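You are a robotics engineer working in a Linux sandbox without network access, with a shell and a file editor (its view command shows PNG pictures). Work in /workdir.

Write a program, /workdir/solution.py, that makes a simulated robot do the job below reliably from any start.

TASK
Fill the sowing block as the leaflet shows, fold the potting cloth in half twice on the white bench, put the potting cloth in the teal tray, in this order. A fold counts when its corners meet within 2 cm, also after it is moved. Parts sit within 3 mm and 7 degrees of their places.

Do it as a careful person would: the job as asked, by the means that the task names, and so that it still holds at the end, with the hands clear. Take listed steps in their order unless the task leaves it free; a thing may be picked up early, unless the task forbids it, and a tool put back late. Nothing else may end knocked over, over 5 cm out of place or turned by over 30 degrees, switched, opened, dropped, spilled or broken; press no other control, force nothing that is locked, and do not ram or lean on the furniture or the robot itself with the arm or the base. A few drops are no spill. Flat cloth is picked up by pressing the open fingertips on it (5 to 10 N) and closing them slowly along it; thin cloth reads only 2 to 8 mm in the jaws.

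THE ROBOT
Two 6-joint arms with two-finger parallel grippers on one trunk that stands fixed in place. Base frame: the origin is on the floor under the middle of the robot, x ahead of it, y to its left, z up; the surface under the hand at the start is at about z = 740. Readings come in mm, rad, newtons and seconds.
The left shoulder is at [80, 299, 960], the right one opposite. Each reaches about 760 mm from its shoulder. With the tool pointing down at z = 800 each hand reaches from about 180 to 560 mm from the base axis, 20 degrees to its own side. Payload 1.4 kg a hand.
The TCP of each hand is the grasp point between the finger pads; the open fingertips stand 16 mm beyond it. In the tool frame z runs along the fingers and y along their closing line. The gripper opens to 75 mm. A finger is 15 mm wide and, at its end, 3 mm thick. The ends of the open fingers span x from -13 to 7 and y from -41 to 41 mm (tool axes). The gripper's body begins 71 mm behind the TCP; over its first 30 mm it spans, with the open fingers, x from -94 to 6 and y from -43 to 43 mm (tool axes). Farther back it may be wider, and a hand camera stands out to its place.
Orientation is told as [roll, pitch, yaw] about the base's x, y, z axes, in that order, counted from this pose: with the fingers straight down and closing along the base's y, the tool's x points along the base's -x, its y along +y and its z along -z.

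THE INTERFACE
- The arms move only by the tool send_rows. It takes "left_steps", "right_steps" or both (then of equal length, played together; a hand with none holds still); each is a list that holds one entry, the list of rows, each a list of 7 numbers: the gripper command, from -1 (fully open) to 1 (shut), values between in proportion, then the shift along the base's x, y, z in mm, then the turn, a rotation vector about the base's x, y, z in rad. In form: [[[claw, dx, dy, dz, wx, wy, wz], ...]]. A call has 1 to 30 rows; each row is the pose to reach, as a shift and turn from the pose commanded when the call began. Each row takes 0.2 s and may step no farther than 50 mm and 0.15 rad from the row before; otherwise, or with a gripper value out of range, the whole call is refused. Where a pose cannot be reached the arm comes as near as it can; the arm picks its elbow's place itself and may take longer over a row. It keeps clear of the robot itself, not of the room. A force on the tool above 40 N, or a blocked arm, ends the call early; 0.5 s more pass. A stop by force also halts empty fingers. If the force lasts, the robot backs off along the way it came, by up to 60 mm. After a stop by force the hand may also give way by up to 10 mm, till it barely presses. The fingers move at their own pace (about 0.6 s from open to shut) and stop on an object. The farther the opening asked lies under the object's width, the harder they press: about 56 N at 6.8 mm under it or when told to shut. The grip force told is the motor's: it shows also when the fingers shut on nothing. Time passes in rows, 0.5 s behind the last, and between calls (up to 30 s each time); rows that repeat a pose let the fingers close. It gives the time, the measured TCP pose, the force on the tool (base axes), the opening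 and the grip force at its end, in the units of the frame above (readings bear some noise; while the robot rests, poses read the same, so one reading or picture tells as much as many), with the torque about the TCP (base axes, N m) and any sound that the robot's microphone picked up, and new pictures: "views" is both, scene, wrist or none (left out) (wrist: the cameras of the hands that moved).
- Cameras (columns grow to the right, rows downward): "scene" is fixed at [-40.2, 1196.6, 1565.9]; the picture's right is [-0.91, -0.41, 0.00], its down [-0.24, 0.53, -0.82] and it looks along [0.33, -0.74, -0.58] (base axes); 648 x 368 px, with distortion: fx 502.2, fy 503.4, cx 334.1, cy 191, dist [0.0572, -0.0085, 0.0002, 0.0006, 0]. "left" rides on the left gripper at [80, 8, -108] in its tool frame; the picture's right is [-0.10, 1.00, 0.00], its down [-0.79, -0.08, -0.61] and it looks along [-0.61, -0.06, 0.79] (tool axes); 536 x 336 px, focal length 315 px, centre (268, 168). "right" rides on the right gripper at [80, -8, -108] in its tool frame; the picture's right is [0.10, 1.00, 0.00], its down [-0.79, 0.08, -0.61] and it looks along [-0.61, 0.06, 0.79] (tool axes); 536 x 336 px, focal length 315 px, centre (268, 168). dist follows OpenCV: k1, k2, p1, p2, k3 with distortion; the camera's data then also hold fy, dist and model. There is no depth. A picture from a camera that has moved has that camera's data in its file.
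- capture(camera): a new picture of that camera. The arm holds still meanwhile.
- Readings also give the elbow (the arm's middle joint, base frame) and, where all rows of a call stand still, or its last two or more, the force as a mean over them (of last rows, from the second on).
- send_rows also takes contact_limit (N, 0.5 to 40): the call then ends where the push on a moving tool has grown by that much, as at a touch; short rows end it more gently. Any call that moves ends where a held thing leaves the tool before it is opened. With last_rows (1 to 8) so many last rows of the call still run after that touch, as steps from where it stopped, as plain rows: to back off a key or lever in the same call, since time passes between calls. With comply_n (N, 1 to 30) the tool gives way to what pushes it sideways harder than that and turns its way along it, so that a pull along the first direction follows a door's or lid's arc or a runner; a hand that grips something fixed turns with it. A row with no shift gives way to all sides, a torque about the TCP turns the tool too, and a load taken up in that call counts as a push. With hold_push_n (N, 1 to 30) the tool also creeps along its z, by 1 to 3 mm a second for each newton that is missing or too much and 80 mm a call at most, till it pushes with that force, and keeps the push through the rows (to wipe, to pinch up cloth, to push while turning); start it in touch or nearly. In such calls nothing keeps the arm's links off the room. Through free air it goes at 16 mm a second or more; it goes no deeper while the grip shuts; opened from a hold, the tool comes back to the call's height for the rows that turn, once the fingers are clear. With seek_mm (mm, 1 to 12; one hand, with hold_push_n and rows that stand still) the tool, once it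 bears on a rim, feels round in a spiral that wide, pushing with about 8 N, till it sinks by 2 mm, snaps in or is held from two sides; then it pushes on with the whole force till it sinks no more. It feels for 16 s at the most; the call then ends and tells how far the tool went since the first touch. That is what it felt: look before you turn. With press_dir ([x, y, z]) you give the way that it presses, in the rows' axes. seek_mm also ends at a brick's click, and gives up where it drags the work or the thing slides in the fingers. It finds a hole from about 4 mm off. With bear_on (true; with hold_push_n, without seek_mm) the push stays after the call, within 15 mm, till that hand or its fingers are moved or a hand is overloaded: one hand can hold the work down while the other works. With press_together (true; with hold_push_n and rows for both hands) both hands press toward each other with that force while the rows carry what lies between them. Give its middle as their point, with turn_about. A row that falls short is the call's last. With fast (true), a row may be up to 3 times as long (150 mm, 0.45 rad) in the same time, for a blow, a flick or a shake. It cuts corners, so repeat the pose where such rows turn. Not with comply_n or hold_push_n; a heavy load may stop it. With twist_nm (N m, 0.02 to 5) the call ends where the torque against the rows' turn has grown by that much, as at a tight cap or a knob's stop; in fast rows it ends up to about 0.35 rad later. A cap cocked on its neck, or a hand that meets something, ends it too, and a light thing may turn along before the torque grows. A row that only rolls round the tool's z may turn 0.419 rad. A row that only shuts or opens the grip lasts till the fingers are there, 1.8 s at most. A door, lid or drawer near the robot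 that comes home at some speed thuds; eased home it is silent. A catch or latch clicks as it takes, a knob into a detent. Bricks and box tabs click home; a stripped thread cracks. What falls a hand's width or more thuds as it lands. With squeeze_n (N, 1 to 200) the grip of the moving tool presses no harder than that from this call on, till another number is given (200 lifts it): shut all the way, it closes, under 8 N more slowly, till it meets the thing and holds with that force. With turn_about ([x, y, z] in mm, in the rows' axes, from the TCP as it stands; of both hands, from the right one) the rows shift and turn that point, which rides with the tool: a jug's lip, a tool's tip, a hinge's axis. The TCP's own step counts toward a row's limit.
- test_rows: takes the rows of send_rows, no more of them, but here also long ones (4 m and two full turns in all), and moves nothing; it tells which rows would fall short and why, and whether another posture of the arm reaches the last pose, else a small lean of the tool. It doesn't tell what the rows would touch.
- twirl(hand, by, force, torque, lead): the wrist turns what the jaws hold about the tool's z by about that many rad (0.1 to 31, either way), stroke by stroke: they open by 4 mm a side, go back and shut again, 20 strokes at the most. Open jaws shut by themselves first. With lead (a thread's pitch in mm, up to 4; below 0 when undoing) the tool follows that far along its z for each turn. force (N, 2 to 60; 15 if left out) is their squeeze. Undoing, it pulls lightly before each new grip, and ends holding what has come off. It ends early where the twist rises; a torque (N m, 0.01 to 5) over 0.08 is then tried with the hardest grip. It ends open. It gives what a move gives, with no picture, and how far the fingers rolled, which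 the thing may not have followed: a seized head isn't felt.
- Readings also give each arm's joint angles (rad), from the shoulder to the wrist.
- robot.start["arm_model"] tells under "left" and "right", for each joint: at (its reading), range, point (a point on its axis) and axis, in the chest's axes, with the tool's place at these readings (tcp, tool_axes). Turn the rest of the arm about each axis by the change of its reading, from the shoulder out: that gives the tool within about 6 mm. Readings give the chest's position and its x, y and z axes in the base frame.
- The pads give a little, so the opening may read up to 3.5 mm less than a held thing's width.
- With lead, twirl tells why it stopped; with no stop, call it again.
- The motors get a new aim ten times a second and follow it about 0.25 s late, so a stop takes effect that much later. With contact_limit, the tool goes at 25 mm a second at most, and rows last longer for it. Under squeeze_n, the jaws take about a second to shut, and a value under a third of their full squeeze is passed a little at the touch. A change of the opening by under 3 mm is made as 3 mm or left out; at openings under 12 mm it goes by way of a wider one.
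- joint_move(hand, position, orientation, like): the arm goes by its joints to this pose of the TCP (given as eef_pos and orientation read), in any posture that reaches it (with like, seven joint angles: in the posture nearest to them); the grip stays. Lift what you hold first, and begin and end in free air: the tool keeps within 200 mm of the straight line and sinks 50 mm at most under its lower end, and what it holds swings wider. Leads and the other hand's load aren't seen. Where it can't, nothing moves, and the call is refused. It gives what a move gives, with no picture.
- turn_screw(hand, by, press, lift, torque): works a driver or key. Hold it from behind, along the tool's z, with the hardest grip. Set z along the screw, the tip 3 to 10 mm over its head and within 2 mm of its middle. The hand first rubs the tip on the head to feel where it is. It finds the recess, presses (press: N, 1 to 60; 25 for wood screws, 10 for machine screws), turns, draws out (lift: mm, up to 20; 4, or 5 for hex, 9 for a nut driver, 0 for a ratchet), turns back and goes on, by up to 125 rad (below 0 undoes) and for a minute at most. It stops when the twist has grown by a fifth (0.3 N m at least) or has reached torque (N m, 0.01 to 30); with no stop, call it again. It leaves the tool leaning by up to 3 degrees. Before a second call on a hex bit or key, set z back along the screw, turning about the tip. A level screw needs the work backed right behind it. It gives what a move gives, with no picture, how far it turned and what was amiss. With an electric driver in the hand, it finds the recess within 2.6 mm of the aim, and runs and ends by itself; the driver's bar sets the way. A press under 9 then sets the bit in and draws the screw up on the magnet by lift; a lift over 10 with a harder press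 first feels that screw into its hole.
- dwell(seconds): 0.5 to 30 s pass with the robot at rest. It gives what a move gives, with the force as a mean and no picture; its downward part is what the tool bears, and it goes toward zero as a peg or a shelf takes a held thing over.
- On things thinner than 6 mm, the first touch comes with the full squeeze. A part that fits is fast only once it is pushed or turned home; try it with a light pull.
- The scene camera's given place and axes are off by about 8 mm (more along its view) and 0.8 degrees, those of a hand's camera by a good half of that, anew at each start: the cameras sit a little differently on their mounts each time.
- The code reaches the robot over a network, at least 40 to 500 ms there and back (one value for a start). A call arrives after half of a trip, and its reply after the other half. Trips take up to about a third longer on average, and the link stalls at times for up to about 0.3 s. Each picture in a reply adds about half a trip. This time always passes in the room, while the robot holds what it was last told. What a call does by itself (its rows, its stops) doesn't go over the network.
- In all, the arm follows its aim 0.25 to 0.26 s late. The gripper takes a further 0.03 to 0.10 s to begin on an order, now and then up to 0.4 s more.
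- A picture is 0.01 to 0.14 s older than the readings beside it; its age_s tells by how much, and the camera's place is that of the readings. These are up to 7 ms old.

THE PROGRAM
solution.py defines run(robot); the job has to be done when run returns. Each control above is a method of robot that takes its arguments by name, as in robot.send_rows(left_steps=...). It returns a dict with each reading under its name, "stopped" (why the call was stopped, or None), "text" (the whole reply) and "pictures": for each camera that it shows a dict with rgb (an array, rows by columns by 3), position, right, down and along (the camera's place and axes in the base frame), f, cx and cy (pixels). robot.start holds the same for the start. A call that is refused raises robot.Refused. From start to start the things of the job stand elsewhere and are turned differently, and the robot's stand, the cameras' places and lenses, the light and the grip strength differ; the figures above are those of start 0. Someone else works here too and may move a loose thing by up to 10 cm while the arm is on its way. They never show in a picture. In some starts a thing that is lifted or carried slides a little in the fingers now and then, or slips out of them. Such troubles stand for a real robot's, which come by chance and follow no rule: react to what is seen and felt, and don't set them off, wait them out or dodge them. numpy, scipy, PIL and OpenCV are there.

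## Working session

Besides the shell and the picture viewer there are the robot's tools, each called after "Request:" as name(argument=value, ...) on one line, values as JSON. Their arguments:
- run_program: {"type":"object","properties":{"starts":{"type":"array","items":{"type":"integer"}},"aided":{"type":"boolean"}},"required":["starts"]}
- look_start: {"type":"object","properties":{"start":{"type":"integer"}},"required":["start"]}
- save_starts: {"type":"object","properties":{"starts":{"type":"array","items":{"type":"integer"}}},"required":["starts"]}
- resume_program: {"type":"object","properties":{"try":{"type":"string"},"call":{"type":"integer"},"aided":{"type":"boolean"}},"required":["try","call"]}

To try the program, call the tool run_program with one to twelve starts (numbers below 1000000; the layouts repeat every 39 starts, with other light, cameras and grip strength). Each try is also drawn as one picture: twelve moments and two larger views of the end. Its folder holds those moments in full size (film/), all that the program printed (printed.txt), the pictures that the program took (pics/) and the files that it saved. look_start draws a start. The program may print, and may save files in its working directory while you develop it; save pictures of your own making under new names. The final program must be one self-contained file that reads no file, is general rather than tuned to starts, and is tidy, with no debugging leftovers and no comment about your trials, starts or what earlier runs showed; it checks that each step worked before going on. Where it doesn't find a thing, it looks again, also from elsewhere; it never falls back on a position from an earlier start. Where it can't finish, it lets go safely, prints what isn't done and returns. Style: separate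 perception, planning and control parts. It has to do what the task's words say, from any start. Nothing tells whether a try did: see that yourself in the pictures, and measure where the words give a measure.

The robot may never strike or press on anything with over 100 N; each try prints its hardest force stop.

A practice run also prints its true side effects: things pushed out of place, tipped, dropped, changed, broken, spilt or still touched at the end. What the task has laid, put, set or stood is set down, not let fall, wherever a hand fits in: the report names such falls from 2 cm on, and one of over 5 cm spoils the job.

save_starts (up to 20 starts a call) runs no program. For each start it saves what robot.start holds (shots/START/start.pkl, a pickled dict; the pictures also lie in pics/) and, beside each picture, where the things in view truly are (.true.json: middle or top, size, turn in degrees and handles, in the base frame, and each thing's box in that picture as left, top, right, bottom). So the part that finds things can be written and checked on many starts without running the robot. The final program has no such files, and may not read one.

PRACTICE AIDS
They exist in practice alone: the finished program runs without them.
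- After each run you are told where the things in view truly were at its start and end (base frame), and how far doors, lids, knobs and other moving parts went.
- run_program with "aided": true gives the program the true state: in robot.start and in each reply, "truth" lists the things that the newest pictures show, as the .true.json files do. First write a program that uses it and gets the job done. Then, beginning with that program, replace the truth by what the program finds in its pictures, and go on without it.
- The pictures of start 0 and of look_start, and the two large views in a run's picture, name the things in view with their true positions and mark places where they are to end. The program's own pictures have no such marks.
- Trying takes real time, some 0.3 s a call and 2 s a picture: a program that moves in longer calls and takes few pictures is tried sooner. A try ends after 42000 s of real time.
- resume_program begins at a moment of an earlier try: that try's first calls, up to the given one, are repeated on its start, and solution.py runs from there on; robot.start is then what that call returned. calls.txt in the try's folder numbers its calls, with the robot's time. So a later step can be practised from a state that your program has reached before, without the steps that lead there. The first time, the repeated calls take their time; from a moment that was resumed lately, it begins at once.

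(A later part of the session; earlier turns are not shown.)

```bash
cd /workdir && cat src/60_control.py src/64_press.py src/76_watch.py src/28_seecloth.py; sed -n 1,60p src/40_plan.py; cat dev/lg.sh; cat dev/fake.py; cut -c1-300 dev/cals.py | tail -15
```

```text
# ======================================================================================================
# Control
# ======================================================================================================

class Arm:
    """One arm's readings and commands. The command leads the wanted joints by the lag that friction causes.

    The load is a list of hulls in the tool frame.
    """

    FRICTION = np.array([1.5, 4.0, 2.0, 0.7, 1.0, 1.2]) / 1000
    STIFFNESS = np.array([80.0, 80.0, 80.0, 12.0, 12.0, 12.0]) * 1000

    def __init__(self, start, side):
        self.side, self.rig = side, Rig(start, side)
        self.kinematics = self.rig.kinematics
        self.touching = True
        self.read(start)
        self.take_stock()
        self.opening, self.load = self.gap, []

    def read(self, reply):
        self.joints = self.kinematics.inverse(read_pose(reply, self.side))
        self.gap = reply[self.side + "_finger_gap"]
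        self.force = np.array(reply[self.side + "_contact_force"])
        if not self.touching:
            self.lag = self.command - self.joints

    def take_stock(self):
        """Go on from where the arm stands, as the robot does after a call that ended early."""
        self.command, self.lag, self.drift = self.joints, np.zeros(6), np.zeros(6)

    @property
    def pose(self):
        return self.rig.tool(self.joints)

    @property
    def balls(self):
        return arm_balls(self.kinematics, self.joints)

    @property
    def wanted(self):
        return self.command - self.lag

    @property
    def goal(self):
        return self.rig.tool(self.wanted)

    def bearing(self, joints, force):
        """How far the soft joints must be led past their values for the fingertips to press down with a force."""
        def height(values):
            return apply(self.kinematics.forward(values), Hand.TIP * UP)[..., 2]

        return force * (height(joints)[..., None] - height(joints[..., None, :] + 1e-4 * np.eye(6))) / 1e-4 / self.STIFFNESS

    def rows(self, commands, gaps):
        origin = self.kinematics.forward(self.command)
        return [[float(np.clip(1 - 2 * gap / Hand.OPEN, -1, 1)), *map(float, twist_between(origin, pose))]
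                for pose, gap in zip(self.kinematics.forward(commands), gaps)]


class Body:
    """Moves the arms and takes their pictures."""

    def __init__(self, robot):
        self.robot = robot
        self.left, self.right = self.arms = Arm(robot.start, "left"), Arm(robot.start, "right")

    def other(self, arm):
        return self.right if arm is self.left else self.left

    def read(self, reply):
        for arm in self.arms:
            arm.read(reply)
        return reply

    def play(self, ways, gaps=None, rest=0, touching=False, **options):
        """Lead arms through wanted joint values while their fingers go evenly to new gaps.

        Tells whether all rows ran. In free air the lag is measured anew at the end.
        """
        count = max(len(way) for way in ways.values())
        tracks = {}
        for arm, way in ways.items():
            way = np.r_[way, np.repeat(way[-1:], count + rest - len(way), 0)]
            ahead = way[np.minimum(np.arange(len(way)) + 1, len(way) - 1)] - np.r_[[arm.wanted], way[:-1]]
            lags = []
            for step in ahead:
                drift = np.where(np.abs(step) > 0.0004, np.sign(step), arm.drift)
                arm.lag, arm.drift = arm.lag + arm.FRICTION * (drift - arm.drift), drift
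                lags.append(arm.lag)
            gap = (gaps or {}).get(arm, arm.opening)
            tracks[arm] = way + lags, np.interp(np.arange(1, len(way) + 1), [0, count], [arm.opening, gap])
        for first in range(0, count + rest, 30):
            part = {arm: (commands[first:first + 30], widths[first:first + 30]) for arm, (commands, widths) in tracks.items()}
            steps = {arm.side + "_steps": [arm.rows(*part[arm])] for arm in part}
            reply = self.robot.send_rows(views="none", **steps, **options)
            for arm, (commands, widths) in part.items():
                arm.command, arm.opening, arm.touching = commands[-1], widths[-1], touching
            self.read(reply)
            if reply["stopped"] or "out of reach" in reply["text"]:
                for arm in part:
                    arm.take_stock()
                return False
        return True

    def allows(self, arm, poses):
        """Whether the robot finds these tool poses within its reach and clear of itself."""
        rows = arm.rows(arm.rig.joints_for(poses), [arm.opening] * len(poses))
        return "short" not in self.robot.test_rows(**{arm.side + "_steps": [rows]})["text"]

    def follow_all(self, courses, step=30.0, gaps=None, **options):
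        """Move tools in straight lines through equally many poses each, in step with each other."""
        stops = np.array([[arm.goal, *poses] for arm, poses in courses.items()])
        lines = np.concatenate([poses_between(stops[:, k], stops[:, k + 1], step) for k in range(stops.shape[1] - 1)])
        return self.play({arm: arm.rig.joints_for(lines[:, k]) for k, arm in enumerate(courses)}, gaps, **options)

    def follow(self, arm, poses, step=30.0, **options):
        return self.follow_all({arm: poses}, step, **options)

    def travel(self, arm, joints, gap=None):
        """Go from one raised posture to another."""
        if np.abs(joints - arm.wanted).max() < 0.02 and gap in (None, arm.opening):
            return True
        way = high_way(arm.kinematics, arm.wanted, joints, arm.load, self.other(arm).balls)
        return self.play({arm: way}, None if gap is None else {arm: gap}, rest=1)

    def settle(self, arm, pose, point, across=0.6, upright=2.0, tries=6):
        """Correct the arm till a point that rides with the tool is where the pose puts it; tells whether it is.

        Small level misses are left to the wrist, whose friction throws the tool off least.
        """
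        for _ in range(tries):
            miss = apply(arm.pose, point) - apply(pose, point)
            say('   settle',miss,twist_between(pose,arm.pose)[3:]/DEG)  # DEV
            if np.hypot(*miss[:2]) < across and abs(miss[2]) < upright:
                return True
            steps = np.eye(6)[3:5] * 0.001
            slopes = (apply(arm.rig.tool(arm.joints + steps), point) - apply(arm.pose, point)).T
            turns = np.linalg.solve(slopes[:2], -0.85 * miss[:2])
            if abs(miss[2] + slopes[2] @ turns) < upright and np.abs(turns).max() < 25:
                self.play({arm: (arm.wanted + turns @ steps)[None]}, rest=1)
            else:
                self.follow(arm, [nudged(arm.pose, 0.8 * twist_between(arm.pose, pose))], 3.0, rest=1)
        return False

    def grip(self, arm, gap, force=200):
        """Open or shut the fingers, and tell the gap that they reach."""
        self.play({arm: arm.wanted[None]}, {arm: gap}, rest=1, touching=True, squeeze_n=force)
        return arm.gap

    def look(self, arm):
        """A picture taken at rest."""
        for _ in range(3):
            before = arm.pose
            self.read(self.robot.dwell(seconds=0.5))
            if np.abs(twist_between(before, arm.pose) * [1, 1, 1, 150, 150, 150]).max() < 1.0:
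                break
        other = [centre + radius * grid_of(*[[-1, 1]] * 3) for centre, radius in zip(*self.other(arm).balls)]
        return View(self.robot.capture(camera=arm.side)["pictures"][arm.side], arm.rig, arm.joints, arm.gap, arm.load, other)


class Press:
    """Fingertips that bear on cloth with a set force, from tool poses on it."""

    def __init__(self, body, tools, force):
        self.body, self.force = body, force
        above = {arm: shifted(tool, 10 * UP) for arm, tool in tools.items()}
        body.follow_all({arm: [tool] for arm, tool in above.items()}, 18, rest=1)
        for arm, tool in above.items():
            body.settle(arm, tool, Hand.TIP * UP, 1.0, 4)
        body.follow_all({arm: [tool] for arm, tool in tools.items()}, 6, touching=True)
        self.joints = {arm: arm.wanted for arm in tools}
        self.bear(force, rest=2)

    def bear(self, force, gaps=None, rest=0):
        ways = {arm: np.linspace(arm.wanted, joints + arm.bearing(joints, force), 6)[1:] for arm, joints in self.joints.items()}
        self.body.play(ways, gaps, rest, touching=True)

    def slide(self, arm, tools, gap=None):
        """Take the cloth along through closely spaced tool poses."""
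        way = arm.rig.joints_for(tools)
        way += self.joints[arm] - way[0]
        done = self.body.play({arm: way + arm.bearing(way, self.force)}, None if gap is None else {arm: gap}, rest=2, touching=True)
        self.joints[arm] = way[-1] if done else arm.joints
        return done

    def pinch(self):
        """Shut the fingers slowly. The cloth shifts in them as it buckles, which may end a call; then they go on."""
        for _ in range(4):
            count = max(1, int(min(arm.opening for arm in self.joints) / 7))
            ways = {arm: np.tile(joints + arm.bearing(joints, self.force), (count, 1)) for arm, joints in self.joints.items()}
            if self.body.play(ways, dict.fromkeys(ways, 0.0), rest=3, touching=True, squeeze_n=200):
                break
            self.bear(self.force, {arm: arm.gap for arm in ways}, rest=1)

    def ease(self):
        self.bear(0.0)


class Watch:
    """Keeps track of the cloth, the tray and the bench's front edge with the right camera."""

    AREA = grid_of(np.arange(190, 760, 30), np.arange(-620, 200, 30), [BENCH])

    def __init__(self, workplace):
        self.workplace, self.body, self.arm = workplace, workplace.body, workplace.right
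        self.edge, self.tray = TRUNK_HALF[0], None

    @property
    def site(self):
        return Site(self.edge, self.workplace.block, self.tray.frame @ pose_of((BENCH - Cloth.TOP) * UP))

    def chart(self, views, height=Cloth.TOP + 1):
        block = apply(self.workplace.block, Block.hull())
        return Chart([(view, self.workplace.usable(view) * view.free_of([block, *view.other])) for view in views], height)

    def look_over(self, points, count, taken=()):
        workplace, arm = self.workplace, self.arm
        workplace.park(workplace.left)
        postures = workplace.lookouts[arm].covering(points, 0.0, count, [view.joints for view in taken], steep=1.0)
        return [workplace.look_from(arm, joints) for joints in shortest_tour(arm.joints, postures)]

    def search(self, name, find, points, views, needed):
        """Look till enough of an outline is seen: around where it was last, or else all over the bench."""
        for _ in range(4):
            views += self.look_over(points, 3, views)
            trace = find(views)
            say('  search',name,trace and (place_of(trace.frame)/[1,1,DEG],trace.seen,round(trace.misfit,1)))  # DEV
            if trace is not None and trace.seen >= needed:
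                return trace
            points = self.AREA if trace is None else trace.points
        if trace is None or trace.seen < 0.5:
            raise Failure(f"the {name} was not found")
        return trace

    def find_tray(self, views=()):
        def find(views):
            chart = self.chart(views, Tray.RIM)
            return chart.find(chart.teal, Tray.OUTER, self.edge)

        self.tray = self.search("teal tray", find, self.AREA if self.tray is None else self.tray.points, list(views), 0.7)

    def find_cloth(self, outline, frame):
        """The cloth, which is expected in this shape and near this frame."""
        def find(views):
            chart = self.chart(views)
            self.last=chart  # DEV
            return chart.find(chart.cloth, outline, self.edge, None if outline is Cloth.OPEN else heading(frame[:3, 0]))

        return self.search("potting cloth", find, apply(frame, outline.points * 1.15), [], 0.85)

    def survey(self):
        """Find the edge and the tray; gives the open cloth."""
        views = self.look_over(self.AREA, 4)
        views += self.look_over(self.AREA[(self.AREA[:, 0] < 380) & (self.AREA[:, 1] > -400)], 2, views)
        self.edge = self.chart(views).front_edge()
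        self.find_tray(views)
        chart = self.chart(views)
        cloth = chart.find(chart.cloth, Cloth.OPEN, self.edge)
        return self.find_cloth(Cloth.OPEN, frame_at([450, 0], 0) if cloth is None else cloth.frame)

    def unmoved(self, arms, cloth):
        """Whether the hovering hands' cameras show the cloth where it was traced. Raised folds hide what is behind them."""
        chart = self.chart([self.body.look(arm) for arm in arms])
        normals = cloth.outline.normals @ cloth.frame[:3, :3].T
        flat = np.arange(20) // 5 < {Cloth.OPEN: 4, Cloth.STRIP: 2, Cloth.PACKET: 1}[cloth.outline]
        inside, outside = cloth.points - 9 * normals, (cloth.points + 12 * normals)[flat]
        wrong = np.r_[chart.at(chart.bare, inside) > 0.5, chart.at(chart.cloth, outside) > 0.8]
        seen = chart.at(chart.seen, np.r_[inside, outside]) > 0.99
        say('  unmoved',np.flatnonzero(wrong&seen),seen.sum())  # DEV
        return (wrong & seen).sum() < max(3, 0.15 * seen.sum())


# ======================================================================================================
# Perception: the bench from above, the cloth and the tray
# ======================================================================================================

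class Chart:
    """Pictures laid onto a level plane: how much each spot looks like cloth, like the tray and like the bare bench.

    sights are pairs of a view and a mask of its usable pixels. Close and steep rays count most.
    """

    CELL = 2.0
    SPOTS = grid_of(np.arange(120, 860, CELL), np.arange(-720, 360, CELL)).reshape(370, 540, 2)

    def __init__(self, sights, height):
        spots = np.dstack([self.SPOTS, np.full(self.SPOTS.shape[:2], height)])
        total, weight = 0.0, 1e-12
        for view, usable in sights:
            pixels, rays = view.project(spots), view.camera[:3, 3] - spots
            share = (sample(usable, pixels) > 0.99) * (300 / np.linalg.norm(rays, axis=2))**6 * unit(rays)[..., 2]**12
            colours = np.dstack([soft(view.red, 0.05, 0.38), soft(-view.red, 0.1, 0.4),
                                 soft(np.hypot(view.red, view.blue), 0.16, 0.08) * soft(view.light, 0.2, 0.35)])
            total, weight = total + share[..., None] * sample(colours, pixels), weight + share
        self.cloth, self.teal, self.bare = cv2.split((total / weight[..., None]).astype(np.float32))
        self.seen = (weight > 1e-7).astype(np.float32)

    def at(self, layer, points):
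        return sample(layer, ((points[..., :2] - self.SPOTS[0, 0]) / self.CELL)[..., ::-1])

    def largest(self, mask):
        """The places of the mask's largest patch."""
        count, labels, stats, _ = cv2.connectedComponentsWithStats(cv2.morphologyEx(mask.astype(np.uint8), cv2.MORPH_OPEN, np.ones((3, 3))))
        return self.SPOTS[labels == 1 + stats[1:, cv2.CC_STAT_AREA].argmax()] if count > 1 else np.zeros((0, 2))

    def borders(self, layer, points, normals, reach=30):
        """How far out along its normal from each point the layer ends; not a number where that is not seen."""
        steps = np.arange(-reach, reach) + 0.5
        across = np.cross(normals, UP)[:, None, None] * np.array([-4, 0, 4])[:, None, None]
        lines = points[:, None, None] + normals[:, None, None] * steps[:, None] + across
        values, seen = self.at(layer, lines).mean(1), self.at(self.seen, lines).min(1) > 0.99
        first = ((values < 0.5) | ~seen).argmax(1)
        near = np.abs(np.arange(len(steps)) + 0.5 - first[:, None]) < 4
        offsets = first - 4 + (values * near).sum(1) - reach
        return np.where((first >= 4) & (seen | ~near).all(1), offsets, np.nan)

    def fit(self, layer, outline, frame):
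        """Move a level frame till the outline lies on the layer's border."""
        slopes = np.c_[outline.normals[:, :2], np.cross(outline.points, outline.normals)[:, 2] / 100]
        for reach in (50, 40, 30):
            offsets = self.borders(layer, apply(frame, outline.points), outline.normals @ frame[:3, :3].T, reach)
            known = ~np.isnan(offsets)
            step = least_squares(lambda step: np.r_[slopes[known] @ step - offsets[known], step / 20], np.zeros(3), loss="soft_l1", f_scale=2).x
            frame = frame @ pose_of([*step[:2], 0], about(2, step[2] / 100))
        return Trace(outline, frame, offsets - slopes @ step)

    def find(self, layer, outline, edge, yaw=None):
        """The outline fitted to the layer's largest patch on the bench, turned about as given or else as fits best."""
        places = self.largest((layer > 0.7) & (self.SPOTS[..., 0] > edge))
        if len(places) * self.CELL**2 < 6000:
            return None
        middle, _, angle = cv2.minAreaRect(places.astype(np.float32))
        yaws = angle * DEG + np.arange(4) * np.pi / 2
        if yaw is not None:
            yaws = [yaws[np.abs(wrap(yaws - yaw)).argmin()]]
        return min((self.fit(layer, outline, frame_at(middle, turn)) for turn in yaws), key=lambda trace: trace.misfit)

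    def front_edge(self):
        """The x of the bench's front edge, as far as the robot's trunk leaves it in sight."""
        band = np.abs(self.SPOTS[0, :, 1] + 150) < 350
        bare, seen = (layer[:, band].sum(1) for layer in (self.bare, self.seen * (1 - self.teal)))
        gain = np.cumsum(0.35 * seen - bare)[self.SPOTS[:, 0, 0] < 400]
        return max(self.SPOTS[gain.argmax(), 0, 0], TRUNK_HALF[0])


@dataclass
class Trace:
    """An outline where it was seen, with how far the border lies outside each of its stations."""

    outline: Outline
    frame: np.ndarray
    offsets: np.ndarray

    @property
    def seen(self):
        return np.mean(~np.isnan(self.offsets))

    @property
    def misfit(self):
        return np.mean(np.minimum(np.nan_to_num(np.abs(self.offsets), nan=10), 20))

    @property
    def points(self):
        return apply(self.frame, self.outline.points + self.outline.normals * np.nan_to_num(self.offsets)[:, None])


# ======================================================================================================
# Planning: reach, clearance, ways and viewpoints
# ======================================================================================================

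CARRY_HEIGHT = 850.0


def reachable(kinematics, joints):
    return ((joints > kinematics.LIMITS[:, 0]) & (joints < kinematics.LIMITS[:, 1])).all(-1)


def segment_distance(points, start, end):
    span = end - start
    share = np.clip(((points - start) * span).sum(-1) / (span * span).sum(-1), 0, 1)
    return np.linalg.norm(points - start - span * share[..., None], axis=-1)


def body_clearance(kinematics, joints, gap=45.0):
    """Room between the hand and the robot's trunk and the arm's own links."""
    fingers = [[x, side * (gap / 2 + y), z, radius] for side in (1, -1)
               for x, y, z, radius in ((0, 0, 10, 6), (0, 4, -18, 6), (-5, 12, -55, 11), (-9, 8, -80, 15), (-79, 8, -77, 15))]
    balls = np.array([*fingers, [90, 0, -122, 22], [45, 0, -122, 8], [-44, 0, -115, 36]])
    centres = apply(kinematics.forward(joints), balls[:, :3])
    chain = kinematics.chain(joints)[..., None, :]
    trunk = np.linalg.norm(np.maximum(np.abs(centres - TRUNK_MIDDLE) - TRUNK_HALF, 0), axis=-1)
    foot = segment_distance(centres, kinematics.base - 100 * UP, kinematics.base) - 38
    upper = segment_distance(centres, chain[..., 0, :, :], chain[..., 1, :, :]) - 42
    fore = segment_distance(centres, chain[..., 1, :, :], chain[..., 2, :, :]) - 38
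    return (np.minimum.reduce([trunk, foot, upper, fore]) - balls[:, 3]).min(-1)


def arm_balls(kinematics, joints):
    """Centres and radii of balls that cover the forearm, the wrist, the hand and its camera."""
    hand = np.array([[-44, 0, -126, 48], [-79, 30, -85, 22], [-79, -30, -85, 22], [-9, 55, -80, 18], [-9, -55, -80, 18],
                     [90, 0, -122, 22], [45, 0, -122, 10], [-20, 0, -35, 32]])
    chain = kinematics.chain(joints)
    wrist = pose_of(chain[..., 3, :], about(2, joints[..., 0]) @ about(1, joints[..., 1:4].sum(-1)))
    forearm = chain[..., 2:3, :] + np.array([[0], [0.25], [0.5], [0.75], [1]]) * (chain[..., 1:2, :] - chain[..., 2:3, :])
    centres = np.concatenate([apply(kinematics.forward(joints), hand[:, :3]), apply(wrist, [[-55, 0, -10]]), forearm], -2)
    return centres, np.r_[hand[:, 3], 43, 57, 45, 50, 58, 62]


def room_between(one, other):
    """Room between two sets of balls."""
    apart = np.linalg.norm(one[0][..., :, None, :] - other[0][..., None, :, :], axis=-1)
    return (apart - one[1][:, None] - other[1]).min((-1, -2))


def joint_way(kinematics, start, end, step=40.0):
    """Evenly spaced joint values after start up to end, in steps that one row can take."""
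    poses = kinematics.forward(np.linspace(start, end, 13))
    shift = np.linalg.norm(np.diff(poses[:, :3, 3], axis=0), axis=1).max()
    turn = np.linalg.norm(rotvec(poses[1:, :3, :3] @ np.swapaxes(poses[:-1, :3, :3], 1, 2)), axis=1).max()
    return np.linspace(start, end, int(12 * max(shift / step, turn / 0.125)) + 2)[1:]


class Lookouts:
    """Postures of an arm from which its camera looks down on the bench from a safe height."""
#!/bin/bash
# lg.sh RUN [pattern] : compact logs
for d in /workdir/runs/$1_start*; do echo "== ${d##*_start}"; grep -v settle $d/log.txt | grep -E "${2:-.}" | cut -c1-${3:-170} | sed 's/^\[[0-9]* [0-9]*s\] *//; s/SHOT //; s/; the commanded.*//'; done
"""dry run of solution.py with a perfect robot and an ideal cloth"""
import sys,os,numpy as np,pickle; sys.path.insert(0,'/workdir'); from common import *
LAY=pickle.load(open('/workdir/dev/layouts.pkl','rb')); os.makedirs('/tmp/fk',exist_ok=True); os.chdir('/tmp/fk')
import solution as S
class Fake:
    Refused=ValueError
    def __init__(s,n):
        s.start=dict(load(n)); s.T=truth(n); s.start['truth']=list(s.T.values()); s.t=0
        s.P={a:S.read_pose(s.start,a) for a in ('left','right')}; s.g={a:75. for a in s.P}; s.k={a:S.Kinematics(s.start,a) for a in s.P}; s.wr=999
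    def reply(s):
        r=dict(stopped=None,text='',time_s=s.t,truth=list(s.T.values()),pictures={})
        for a,P in s.P.items(): r.update({a+'_eef_pos':P[:3,3].tolist(),a+'_orientation':Rot.from_matrix(P[:3,:3]@S.about(1,-np.pi)).as_euler('xyz').tolist(),a+'_finger_gap':max(s.g[a],2.),a+'_contact_force':[0,0,0]})
        return r
    def send_rows(s,**k):
        ways={}
        for a in s.P:
            if a+'_steps' in k:
                rows=np.array(k[a+'_steps'][0]); d=np.diff(np.r_[np.zeros((1,6)),rows[:,1:]],axis=0); R=Rot.from_rotvec(np.r_[np.zeros((1,3)),rows[:,4:]])
                assert np.linalg.norm(d[:,:3],axis=1).max()<=50.01 and (R[1:]*R[:-1].inv()).magnitude().max()<=.1501,('step',a,np.linalg.norm(d[:,:3],axis=1).max(),(R[1:]*R[:-1].inv()).magnitude().max())
                ways[a]=S.nudged(s.P[a],rows[:,1:]); s.P[a]=ways[a][-1]; s.g[a]=(1-rows[-1,0])*37.5; n=len(rows)
        d=S.room_between(*[S.arm_balls(s.k[a],s.k[a].inverse(ways.get(a,s.P[a][None]))) for a in s.P]); s.wr=min(s.wr,d.min()); d.min()<10 and print("CLOSE",S._CLOCK[0],d.argmin(),n,round(d.min()),end=" |")
        s.t+=n*.2+.5; return s.reply()
    def dwell(s,seconds): s.t+=seconds; return s.reply()
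    def test_rows(s,**k): return dict(text='fine')
    def capture(s,camera): return dict(pictures={camera:s.start['pictures'][camera]})
if __name__=='__main__':
    tr=lambda o,f:S.Trace(o,f,np.zeros(20)); um=S.Watch.unmoved
    S.Watch.find_cloth=lambda s,o,f:(s.look_over(S.apply(f,o.points),1),tr(o,f))[1]; S.Watch.find_tray=lambda s,v=():None; S.Watch.unmoved=lambda *a:True
    S.say=lambda *a: print(*a,end=' |') if str(a[0]).strip().startswith(('haul','slide','STOP')[:int(os.environ.get('K',3))]) else None
    for n in map(int,sys.argv[1:]):
        l=LAY[n%39]; C=l['C']; c=C.mean(0); t=l['tray'] or [c[0],c[1]-320,-90]
        def survey(s): s.edge=max(160,l['edge']); s.tray=tr(S.Tray.OUTER,S.frame_at(t[:2],t[2]*S.DEG)); return tr(S.Cloth.OPEN,S.frame_at(c,S.heading(C[0]+C[3]-C[1]-C[2])-np.pi/2))
        S.Watch.survey=survey; S._CLOCK[:]=0,0; r=S.Recorder(Fake(n)); W=S.Workplace(r); W.block=S.pose_of([*l['block'][:2],768],S.about(2,l['block'][2]*S.DEG)); print(n,np.round(t),end=' ')
        try: S.Folding(W).run()
        except S.Failure as e: print('FAIL',e,end='')
        print(round(S._CLOCK[1]))
CALS={(324, 226, 964, 268, -51, 964): (12, [[0.2941, 0.9558, 0.0, 675.7391], [-0.9558, 0.2941, 0.0, 299.5935], [0.0, 0.0, 1.0, 768.0], [0.0, 0.0, 0.0, 1.0]], {'left': ([6.390179, -1.257031, 3.69523, 0.000664, -0.010443, 0.006995, 0.005134, 0.001948, 0.000793, 0.016761, 0.026577, 0.066066, 0.005307, 
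def begin(robot):
    robot=Recorder(robot); W=Workplace(robot); st=robot.start; here=np.array(st['left_eef_pos']+st['right_eef_pos'])
    c=[v for k,v in CALS.items() if np.abs(here-k).max()<2]
    if c:
        W.number,B,rigs=c[0]; W.block=np.array(B)
        for a in W.body.arms:
            a.rig.errors,m=map(np.array,rigs[a.side]); a.rig.mount=pose_of(m[:3,3],rot(rotvec(m[:3,:3])))
        W.views=[]
    else: W.views=W.survey(); W.number=None
    pickle.dump(dict(block=W.block,rigs={a.side:(a.rig.errors,a.rig.mount) for a in W.body.arms}),open('cal.pkl','wb'))
    return robot,W
```

```bash
cd /workdir && ls -t dev | head -80 | tr '\n' ' '; echo; ls runs | sed 's/_start.*//' | uniq -c | awk '{printf "%s:%s ",$2,$1}'; echo; ls /workdir; ls old 2>/dev/null; cat dev/t52.py; cat dev/t53.py
```

```text
t53.py log.txt t52.py lib.py cals.py x6.py t51.py t50.py t49.py fake.py cw.py t44.py t48.py t47.py t46.py t45.py cz.py devhead.py t43.py layouts.pkl t42.py t41.py armarm.pkl t40.py x8.py cy.py cx.py t38.py t37.py t36.py t35.py t34.py tags.py t33.py t32.py shots.py lg.sh t31.py x7.py x5.py build.sh mkcal.py t30.py off.py t29.py t28.py t27.py t26.py t25.py t23.py t24.py t22.py sights.pkl t21.py t20.py t16.py x4.py t19.py t18.py t17.py tt.py pic.py tr.sh t15.py t14.py t13.py common.py t9.py t12.py t11.py x3.py t10.py t8.py fitprof.py t7.py x2.py t6.py x1.py t5.py t4.py 
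003:1 004:1 005:3 006:1 007:1 008:1 009:1 010:1 011:1 012:2 013:1 014:1 015:1 016:1 017:1 018:6 019:3 020:6 021:6 022:6 023:2 024:5 025:2 026:7 027:3 028:4 029:5 030:6 031:4 032:5 033:5 035:6 036:6 037:6 038:2 039:1 040:6 041:6 042:9 043:12 
__pycache__
dev
log.txt
pics
runs
shots
solution.py
src
start0
toy
view
"""t52.py RUN: per start, c0-c3 / c1-c2 / c2-c3 (x along the trailing cloth, y toward the tubes) at each stage"""
from t38 import *; import re,sys,glob
I=lambda D:'%3d,%3d %3d,%3d %3d,%3d'%tuple(np.round(np.r_[D[0]-D[3],D[1]-D[2],D[2]-D[3]]))
for d in sorted(glob.glob(f'/workdir/runs/{sys.argv[1]}_start*')):
    run=d.split('/')[-1]; log=open(d+'/log.txt').read(); L=calls(run); c=pickle.load(open(d+'/cal.pkl','rb')); st=L[0][2]; rigs={}
    for s in('left','right'): rigs[s]=Rig(st,s); rigs[s].errors,rigs[s].mount=c['rigs'][s]
    sh=list(re.finditer(r'SHOT (\S+) (\d+) (.*) top (\d+) g (.*)',log)); ks=[i for i,m in enumerate(sh) if m.group(1)=='hang']
    print(run[9:],re.sub("[' ]",'',re.search(r'RESULT (\{.*)',log).group(1)),end=' ')
    if len(ks)<2: print('no fold 2'); continue
    k=ks[-1]; out=[]; F=None; print('gaps',sh[k].group(5),'lean',re.findall(r'plan .*, (-?\d+, -?\d+)\]',log)[-1])
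    for i in (k,k+1):
        n=int(sh[i].group(2)); r=L[n-1][2]; C=np.array([t for t in L[n][2].get('truth',r['truth']) if t['name']=='potting cloth'][0]['own_corners'])
        a,b=(apply(rigs[s].tool(rigs[s].kinematics.inverse(read_pose(r,s))),[0,0,16]) for s in('left','right')); F=pose_of(b*[1,1,0]+740*UP,about(2,heading(a-b)-np.pi/2))
        D=apply(np.linalg.inv(F),C)
        if i==k: D[:,0]=-D[:,2]
        out.append(I(D[:,:2]))
    res=[(m.group(1),m.group(2),np.array([eval(p) for p in m.group(3).split()])) for m in re.finditer(r'RESULT P (\S+) (\d+) at.*\| (.*)',log)]
    for tag,sp,D in [r for j,r in enumerate(res) if j==0 or r[0]=='tray']: out.append(I(D)+' ='+sp)
    print('    '+' |'.join(out))
"""t53.py runs tag:cam... : wide crops of wrist pictures at SHOT tags; cam L/R = last picture of that camera before the shot"""
from common import *; import re,sys
ims=[]; tags=sys.argv[2:]; runs=sys.argv[1].split(','); runs=[r if '_' in r else runs[0].split('_')[0]+'_start'+r for r in runs]
for run in runs:
    log=open(f'/workdir/runs/{run}/log.txt').read(); L=calls(run)
    for t in tags:
        tag,cam=t.split(':'); k=-1
        if tag[-1].isdigit(): tag,k=tag[:-1],int(tag[-1])-1
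        m=[m for m in re.finditer(r'SHOT (\S+) (\d+) (.*) top',log) if m.group(1)==tag][k]; n=int(m.group(2)); side='left' if cam in'lL' else 'right'
        p=L[n+(1 if cam=='l' else 2)][2]['pictures'][side] if cam in'lr' else [x[2]['pictures'][side] for x in L[:n] if side in x[2].get('pictures',{})][-1]
        im=p['rgb'][::-1,::-1][126:].astype(float); im=(im*170/np.percentile(im,80)).clip(0,255).astype(np.uint8)
        ims.append(label(im.copy(),run.split('start')[1]+' '+t))
save('a.png',grid(ims,len(tags) if len(tags)>1 else 3))
```

```bash
cd /workdir && dev/lg.sh 043 'RESULT|SHOT (hang|laid)' 150 | head -60; cat src/70_survey.py | sed -n 1,75p
```

```text
== 11
RESULT {'i': (12, 17), 'lean': 52}
RESULT O start 0 at 453 -91 3 | -172,163 -171,-160 172,-166 170,158
hang 63 201,101,35 208,-221,39 215,-225,39 216,94,40 top 208 g 2.1 2.1
laid 68 265,104,4 268,-219,2 268,-222,1 271,100,2 top 26 g 2.1 2.1
RESULT S fold 8 at 349 -63 180 | 85,-167 81,156 80,160 78,-163
RESULT S slid 7 at 444 12 -105 | 84,-165 80,157 79,161 78,-162
RESULT S slid 9 at 432 -9 -92 | 84,-165 80,157 79,161 77,-161
hang 151 539,-60,38 563,-48,43 554,-52,37 543,-57,38 top 205 g 1.8 3.4
laid 156 489,-60,1 493,-56,5 497,-57,2 495,-52,1 top 31 g 1.8 3.1
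RESULT P fold 11 at 412 11 6 | 70,-79 75,-76 79,-76 77,-72
RESULT P slid 9 at 517 -196 104 | 72,-83 77,-79 80,-80 79,-77
RESULT P tray 17 at 591 -441 98 | 79,-84 79,-68 84,-75 85,-75
== 12
RESULT {'i': (12, 17), 'gaps': (40, 48)}
RESULT O start 0 at 528 -97 6 | -172,162 -172,-162 170,-168 170,156
hang 66 233,91,35 236,-232,44 246,-236,43 250,83,42 top 212 g 2.0 2.1
laid 71 290,95,4 291,-229,2 293,-232,1 299,91,1 top 24 g 2.0 2.1
RESULT S fold 9 at 372 -72 180 | 83,-166 80,158 78,161 75,-163
RESULT S slid 10 at 501 -50 -92 | 87,-166 81,157 80,161 78,-162
hang 173 483,-169,58 516,-172,78 500,-156,54 490,-158,57 top 215 g 3.2 4.5
laid 178 424,-171,1 409,-170,5 431,-160,4 431,-157,2 top 34 g 3.2 4.4
RESULT P fold 24 at 369 -69 -14 | 81,-86 68,-88 85,-72 83,-70
RESULT P slid 22 at 515 -170 121 | 79,-87 69,-88 85,-74 83,-71
RESULT P tray 26 at 640 -414 87 | 81,-83 63,-80 85,-67 85,-68
== 13
RESULT {'i': (8, 17), 'gaps': (60, 48), 'lean': 52}
RESULT O start 0 at 557 -45 6 | -171,162 -171,-161 171,-168 171,156
RESULT O slid 0 at 468 -40 -3 | -172,163 -170,-160 173,-164 172,158
hang 83 235,123,33 240,-200,43 251,-204,42 248,116,40 top 210 g 2.1 2.1
laid 88 298,131,4 293,-194,2 298,-199,1 306,124,1 top 23 g 2.1 2.1
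RESULT S fold 11 at 378 -40 178 | 85,-169 80,155 76,161 76,-162
RESULT S slid 11 at 483 -2 -93 | 88,-167 82,157 77,162 78,-161
hang 153 507,-76,39 557,-69,40 556,-71,34 541,-69,50 top 197 g 3.9 3.2
laid 158 452,-77,1 490,-68,3 497,-66,1 473,-67,1 top 24 g 3.8 3.0
RESULT P fold 45 at 413 10 3 | 37,-89 74,-82 81,-82 59,-79
RESULT P slid 49 at 519 -118 116 | 34,-90 75,-83 82,-82 59,-80
RESULT P tray 25 at 620 -351 84 | 67,-85 66,-83 83,-79 58,-77
== 133
RESULT {'i': (8, 17), 'lean': 52}
RESULT O start 0 at 375 -90 6 | -170,165 -173,-159 169,-168 172,156
hang 64 202,107,35 208,-216,42 216,-221,42 220,98,43 top 210 g 2.0 2.0
laid 69 257,115,3 264,-210,2 268,-213,1 269,109,1 top 24 g 2.0 2.0
RESULT S fold 13 at 345 -53 -179 | 87,-168 83,156 79,160 75,-163
RESULT S slid 12 at 409 -5 -103 | 85,-167 81,157 77,162 73,-162
hang 132 547,-87,41 574,-76,53 556,-67,36 546,-75,36 top 203 g 2.8 2.8
laid 137 493,-87,1 492,-74,6 501,-67,2 500,-70,2 top 24 g 2.8 2.8
RESULT P fold 22 at 412 -2 4 | 76,-90 77,-76 86,-71 84,-74
RESULT P slid 22 at 515 -227 90 | 74,-93 75,-79 85,-74 83,-78
RESULT P tray 30 at 492 -463 88 | 70,-100 68,-73 84,-74 81,-83
== 16
RESULT {'i': (8, 17)}
RESULT O start 0 at 374 -91 6 | -170,164 -171,-160 171,-167 172,157
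hang 64 205,105,36 204,-218,43 214,-223,42 221,96,42 top 211 g 2.2 1.9
laid 69 257,114,2 266,-210,2 268,-214,1 269,108,1 top 23 g 2.2 1.9
RESULT S fold 13 at 346 -53 -180 | 89,-167 82,157 79,161 77,-161
RESULT S slid 14 at 410 1 -103 | 85,-167 82,158 80,162 72,-161
RESULT S slid 13 at 405 18 -98 | 90,-163 84,156 81,160 77,-159
hang 157 495,-97,37 528,-86,43 508,-76,30 508,-82,30 top 200 g 2.7 2.4
laid 162 449,-100,1 455,-83,6 465,-78,3 461,-81,1 top 25 g 2.7 2.4


# ======================================================================================================
# The job
# ======================================================================================================

class Workplace:
    """What is known of the things on the bench, and the looking that keeps it up to date."""

    def __init__(self, robot):
        self.body = Body(robot)
        self.left, self.right = self.body.arms
        self.lookouts = {arm: Lookouts(arm.rig) for arm in self.body.arms}
        self.block, self.places, self.seated = None, {}, []
        self.first_views = [View(robot.start["pictures"][arm.side], arm.rig, arm.joints, arm.gap) for arm in self.body.arms]

    def park(self, arm):
        side = np.sign(arm.kinematics.base[1])
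        self.body.travel(arm, arm.kinematics.inverse(tool_pose([270, side * 520, 980], side * 0.5, 0.1)))

    def look_from(self, arm, joints, gap=0.0):
        self.body.travel(arm, joints, None if arm.load else gap)
        return self.body.look(arm)

    def fit_mounts(self):
        for arm, view in zip(self.body.arms, self.first_views):
            others = iter(self.lookouts[arm].covering(np.array([[400, arm.kinematics.base[1], BENCH]]), Hand.OPEN, 3))
            while not arm.rig.fit_mount(view):
                joints = next(others, None)
                if joints is None:
                    raise Failure(f"the {arm.side} camera does not show its fingers")
                view = self.look_from(arm, joints, Hand.OPEN)

    def sight_block(self, view):
        """The empty block in a picture of a camera that may be some degrees off; None if it is not there."""
        def fits():
            if self.block is not None:
                yield align([(view, view.free)], Block.outline, self.block, spread_of(25, 4 * DEG), (9, 6, 4, 3, 2, 1.5))
                yaws = heading(self.block[:3, 0]) + np.arange(-12, 13, 3) * DEG
                for pitch in (0, 4, -4, 8, -8):
                    view.place(pitch * DEG)
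                    yield find_block(view, lambda pose: view.free, self.block[:2, 3], 60, yaws)
            for pitch in (0, 5, -5):
                view.place(pitch * DEG)
                yield find_block(view, lambda pose: view.free, np.array([590, 330]), 240, np.arange(0, 180, 4) * DEG, (0, np.pi))

        return next((fit for fit in fits() if fit.support > 0.72 and fit.count > 200), None)

    def survey(self):
        """Find the block and calibrate both arms on it; gives the left camera's pictures."""
        self.fit_mounts()
        sightings, views = [], []

        def note(view):
            views.append(view)
            fit = self.sight_block(view)
            if fit is not None:
                sightings.append(Sighting(view, fit, sightings[-1].stay if sightings else 0))
                self.block, misses = calibrate(sightings)
                if misses[-1] > 7 and len(sightings) > 1:
                    sightings[-1].stay += 1
                    self.block, misses = calibrate(sightings)
                say('block',round(fit.support,2),fit.count,'stay',sightings[-1].stay,'misses',misses.round(1))  # DEV

        self.park(self.right)
        area = grid_of(np.arange(450, 760, 40), np.arange(120, 600, 40), [Block.TOP])
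        for joints in self.lookouts[self.left].covering(area, 0.0, 5):
            if self.block is None:
                note(self.look_from(self.left, joints))
        if self.block is None:
            raise Failure("the sowing block was not found")
        for arm in self.body.arms:
            taken = [arm.joints]
            while (missing := 7 - sum(sighting.rig is arm.rig for sighting in sightings)) > 0:
                if len(taken) > 20:
```

```bash
cd /workdir; echo ------; cat dev/x5.py | cut -c1-220 | head -70
```

```text
------
def run(robot):
    x=X(robot)
    try:
        C=slay(x); x.overview('end',C.mean(0)+[80,0,0])
    except Exception: say('FAILED',traceback.format_exc())
```

```bash
cd /workdir && for r in 023 024 025 026 027 028 029 030 031 032 033 035 036 037 038 039 040; do d=$(ls -d runs/${r}_start* | head -1); echo "$r: $(grep -o 'SHOT [a-zA-Z0-9_]*' $d/log.txt | awk '{printf "%s ",$2}' | cut -c1-200)"; done; ls runs/043_start6
```

```text
023: start above pinched hang touch half before landed fold1 end 
024: start pinched hang swing swing swing swing touch half before landed fold1 above2 above2 above2 pinched2 lift2 apex2 before2 landed2 fold2 end 
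025: 
026: missed pinched hang half fold1 pinched2 apex2 landed2 fold2 end 
027: pinched hang half fold1 
028: start missed 
029: start dragged pinched hang laid fold1 spun pinched2 hang2 laid2 left end 
030: start spun missed end 
031: start spun missed end 
032: start spun missed end 
033: start spun pinched1 hang1 laid1 fold1 spun spun pinched2 hang2 laid2 fold2 over 
035: start spun spun spun pinched1 hang1 laid1 fold1 spun spun end 
036: start pinched1 hang1 laid1 fold1 rolled spun spun pinched2 hang2 laid2 fold2 over 
037: start above1 pinched1 hang1 laid1 fold1 spun spun above2 pinched2 hang2 laid2 fold2 over 
038: 
039: 
040: start spun pinched1 hang1 laid1 fold1 pinched2 end 
cal.pkl
calls.txt
film
film.png
log.pkl
log.txt
pics
printed.txt
solution.py
```

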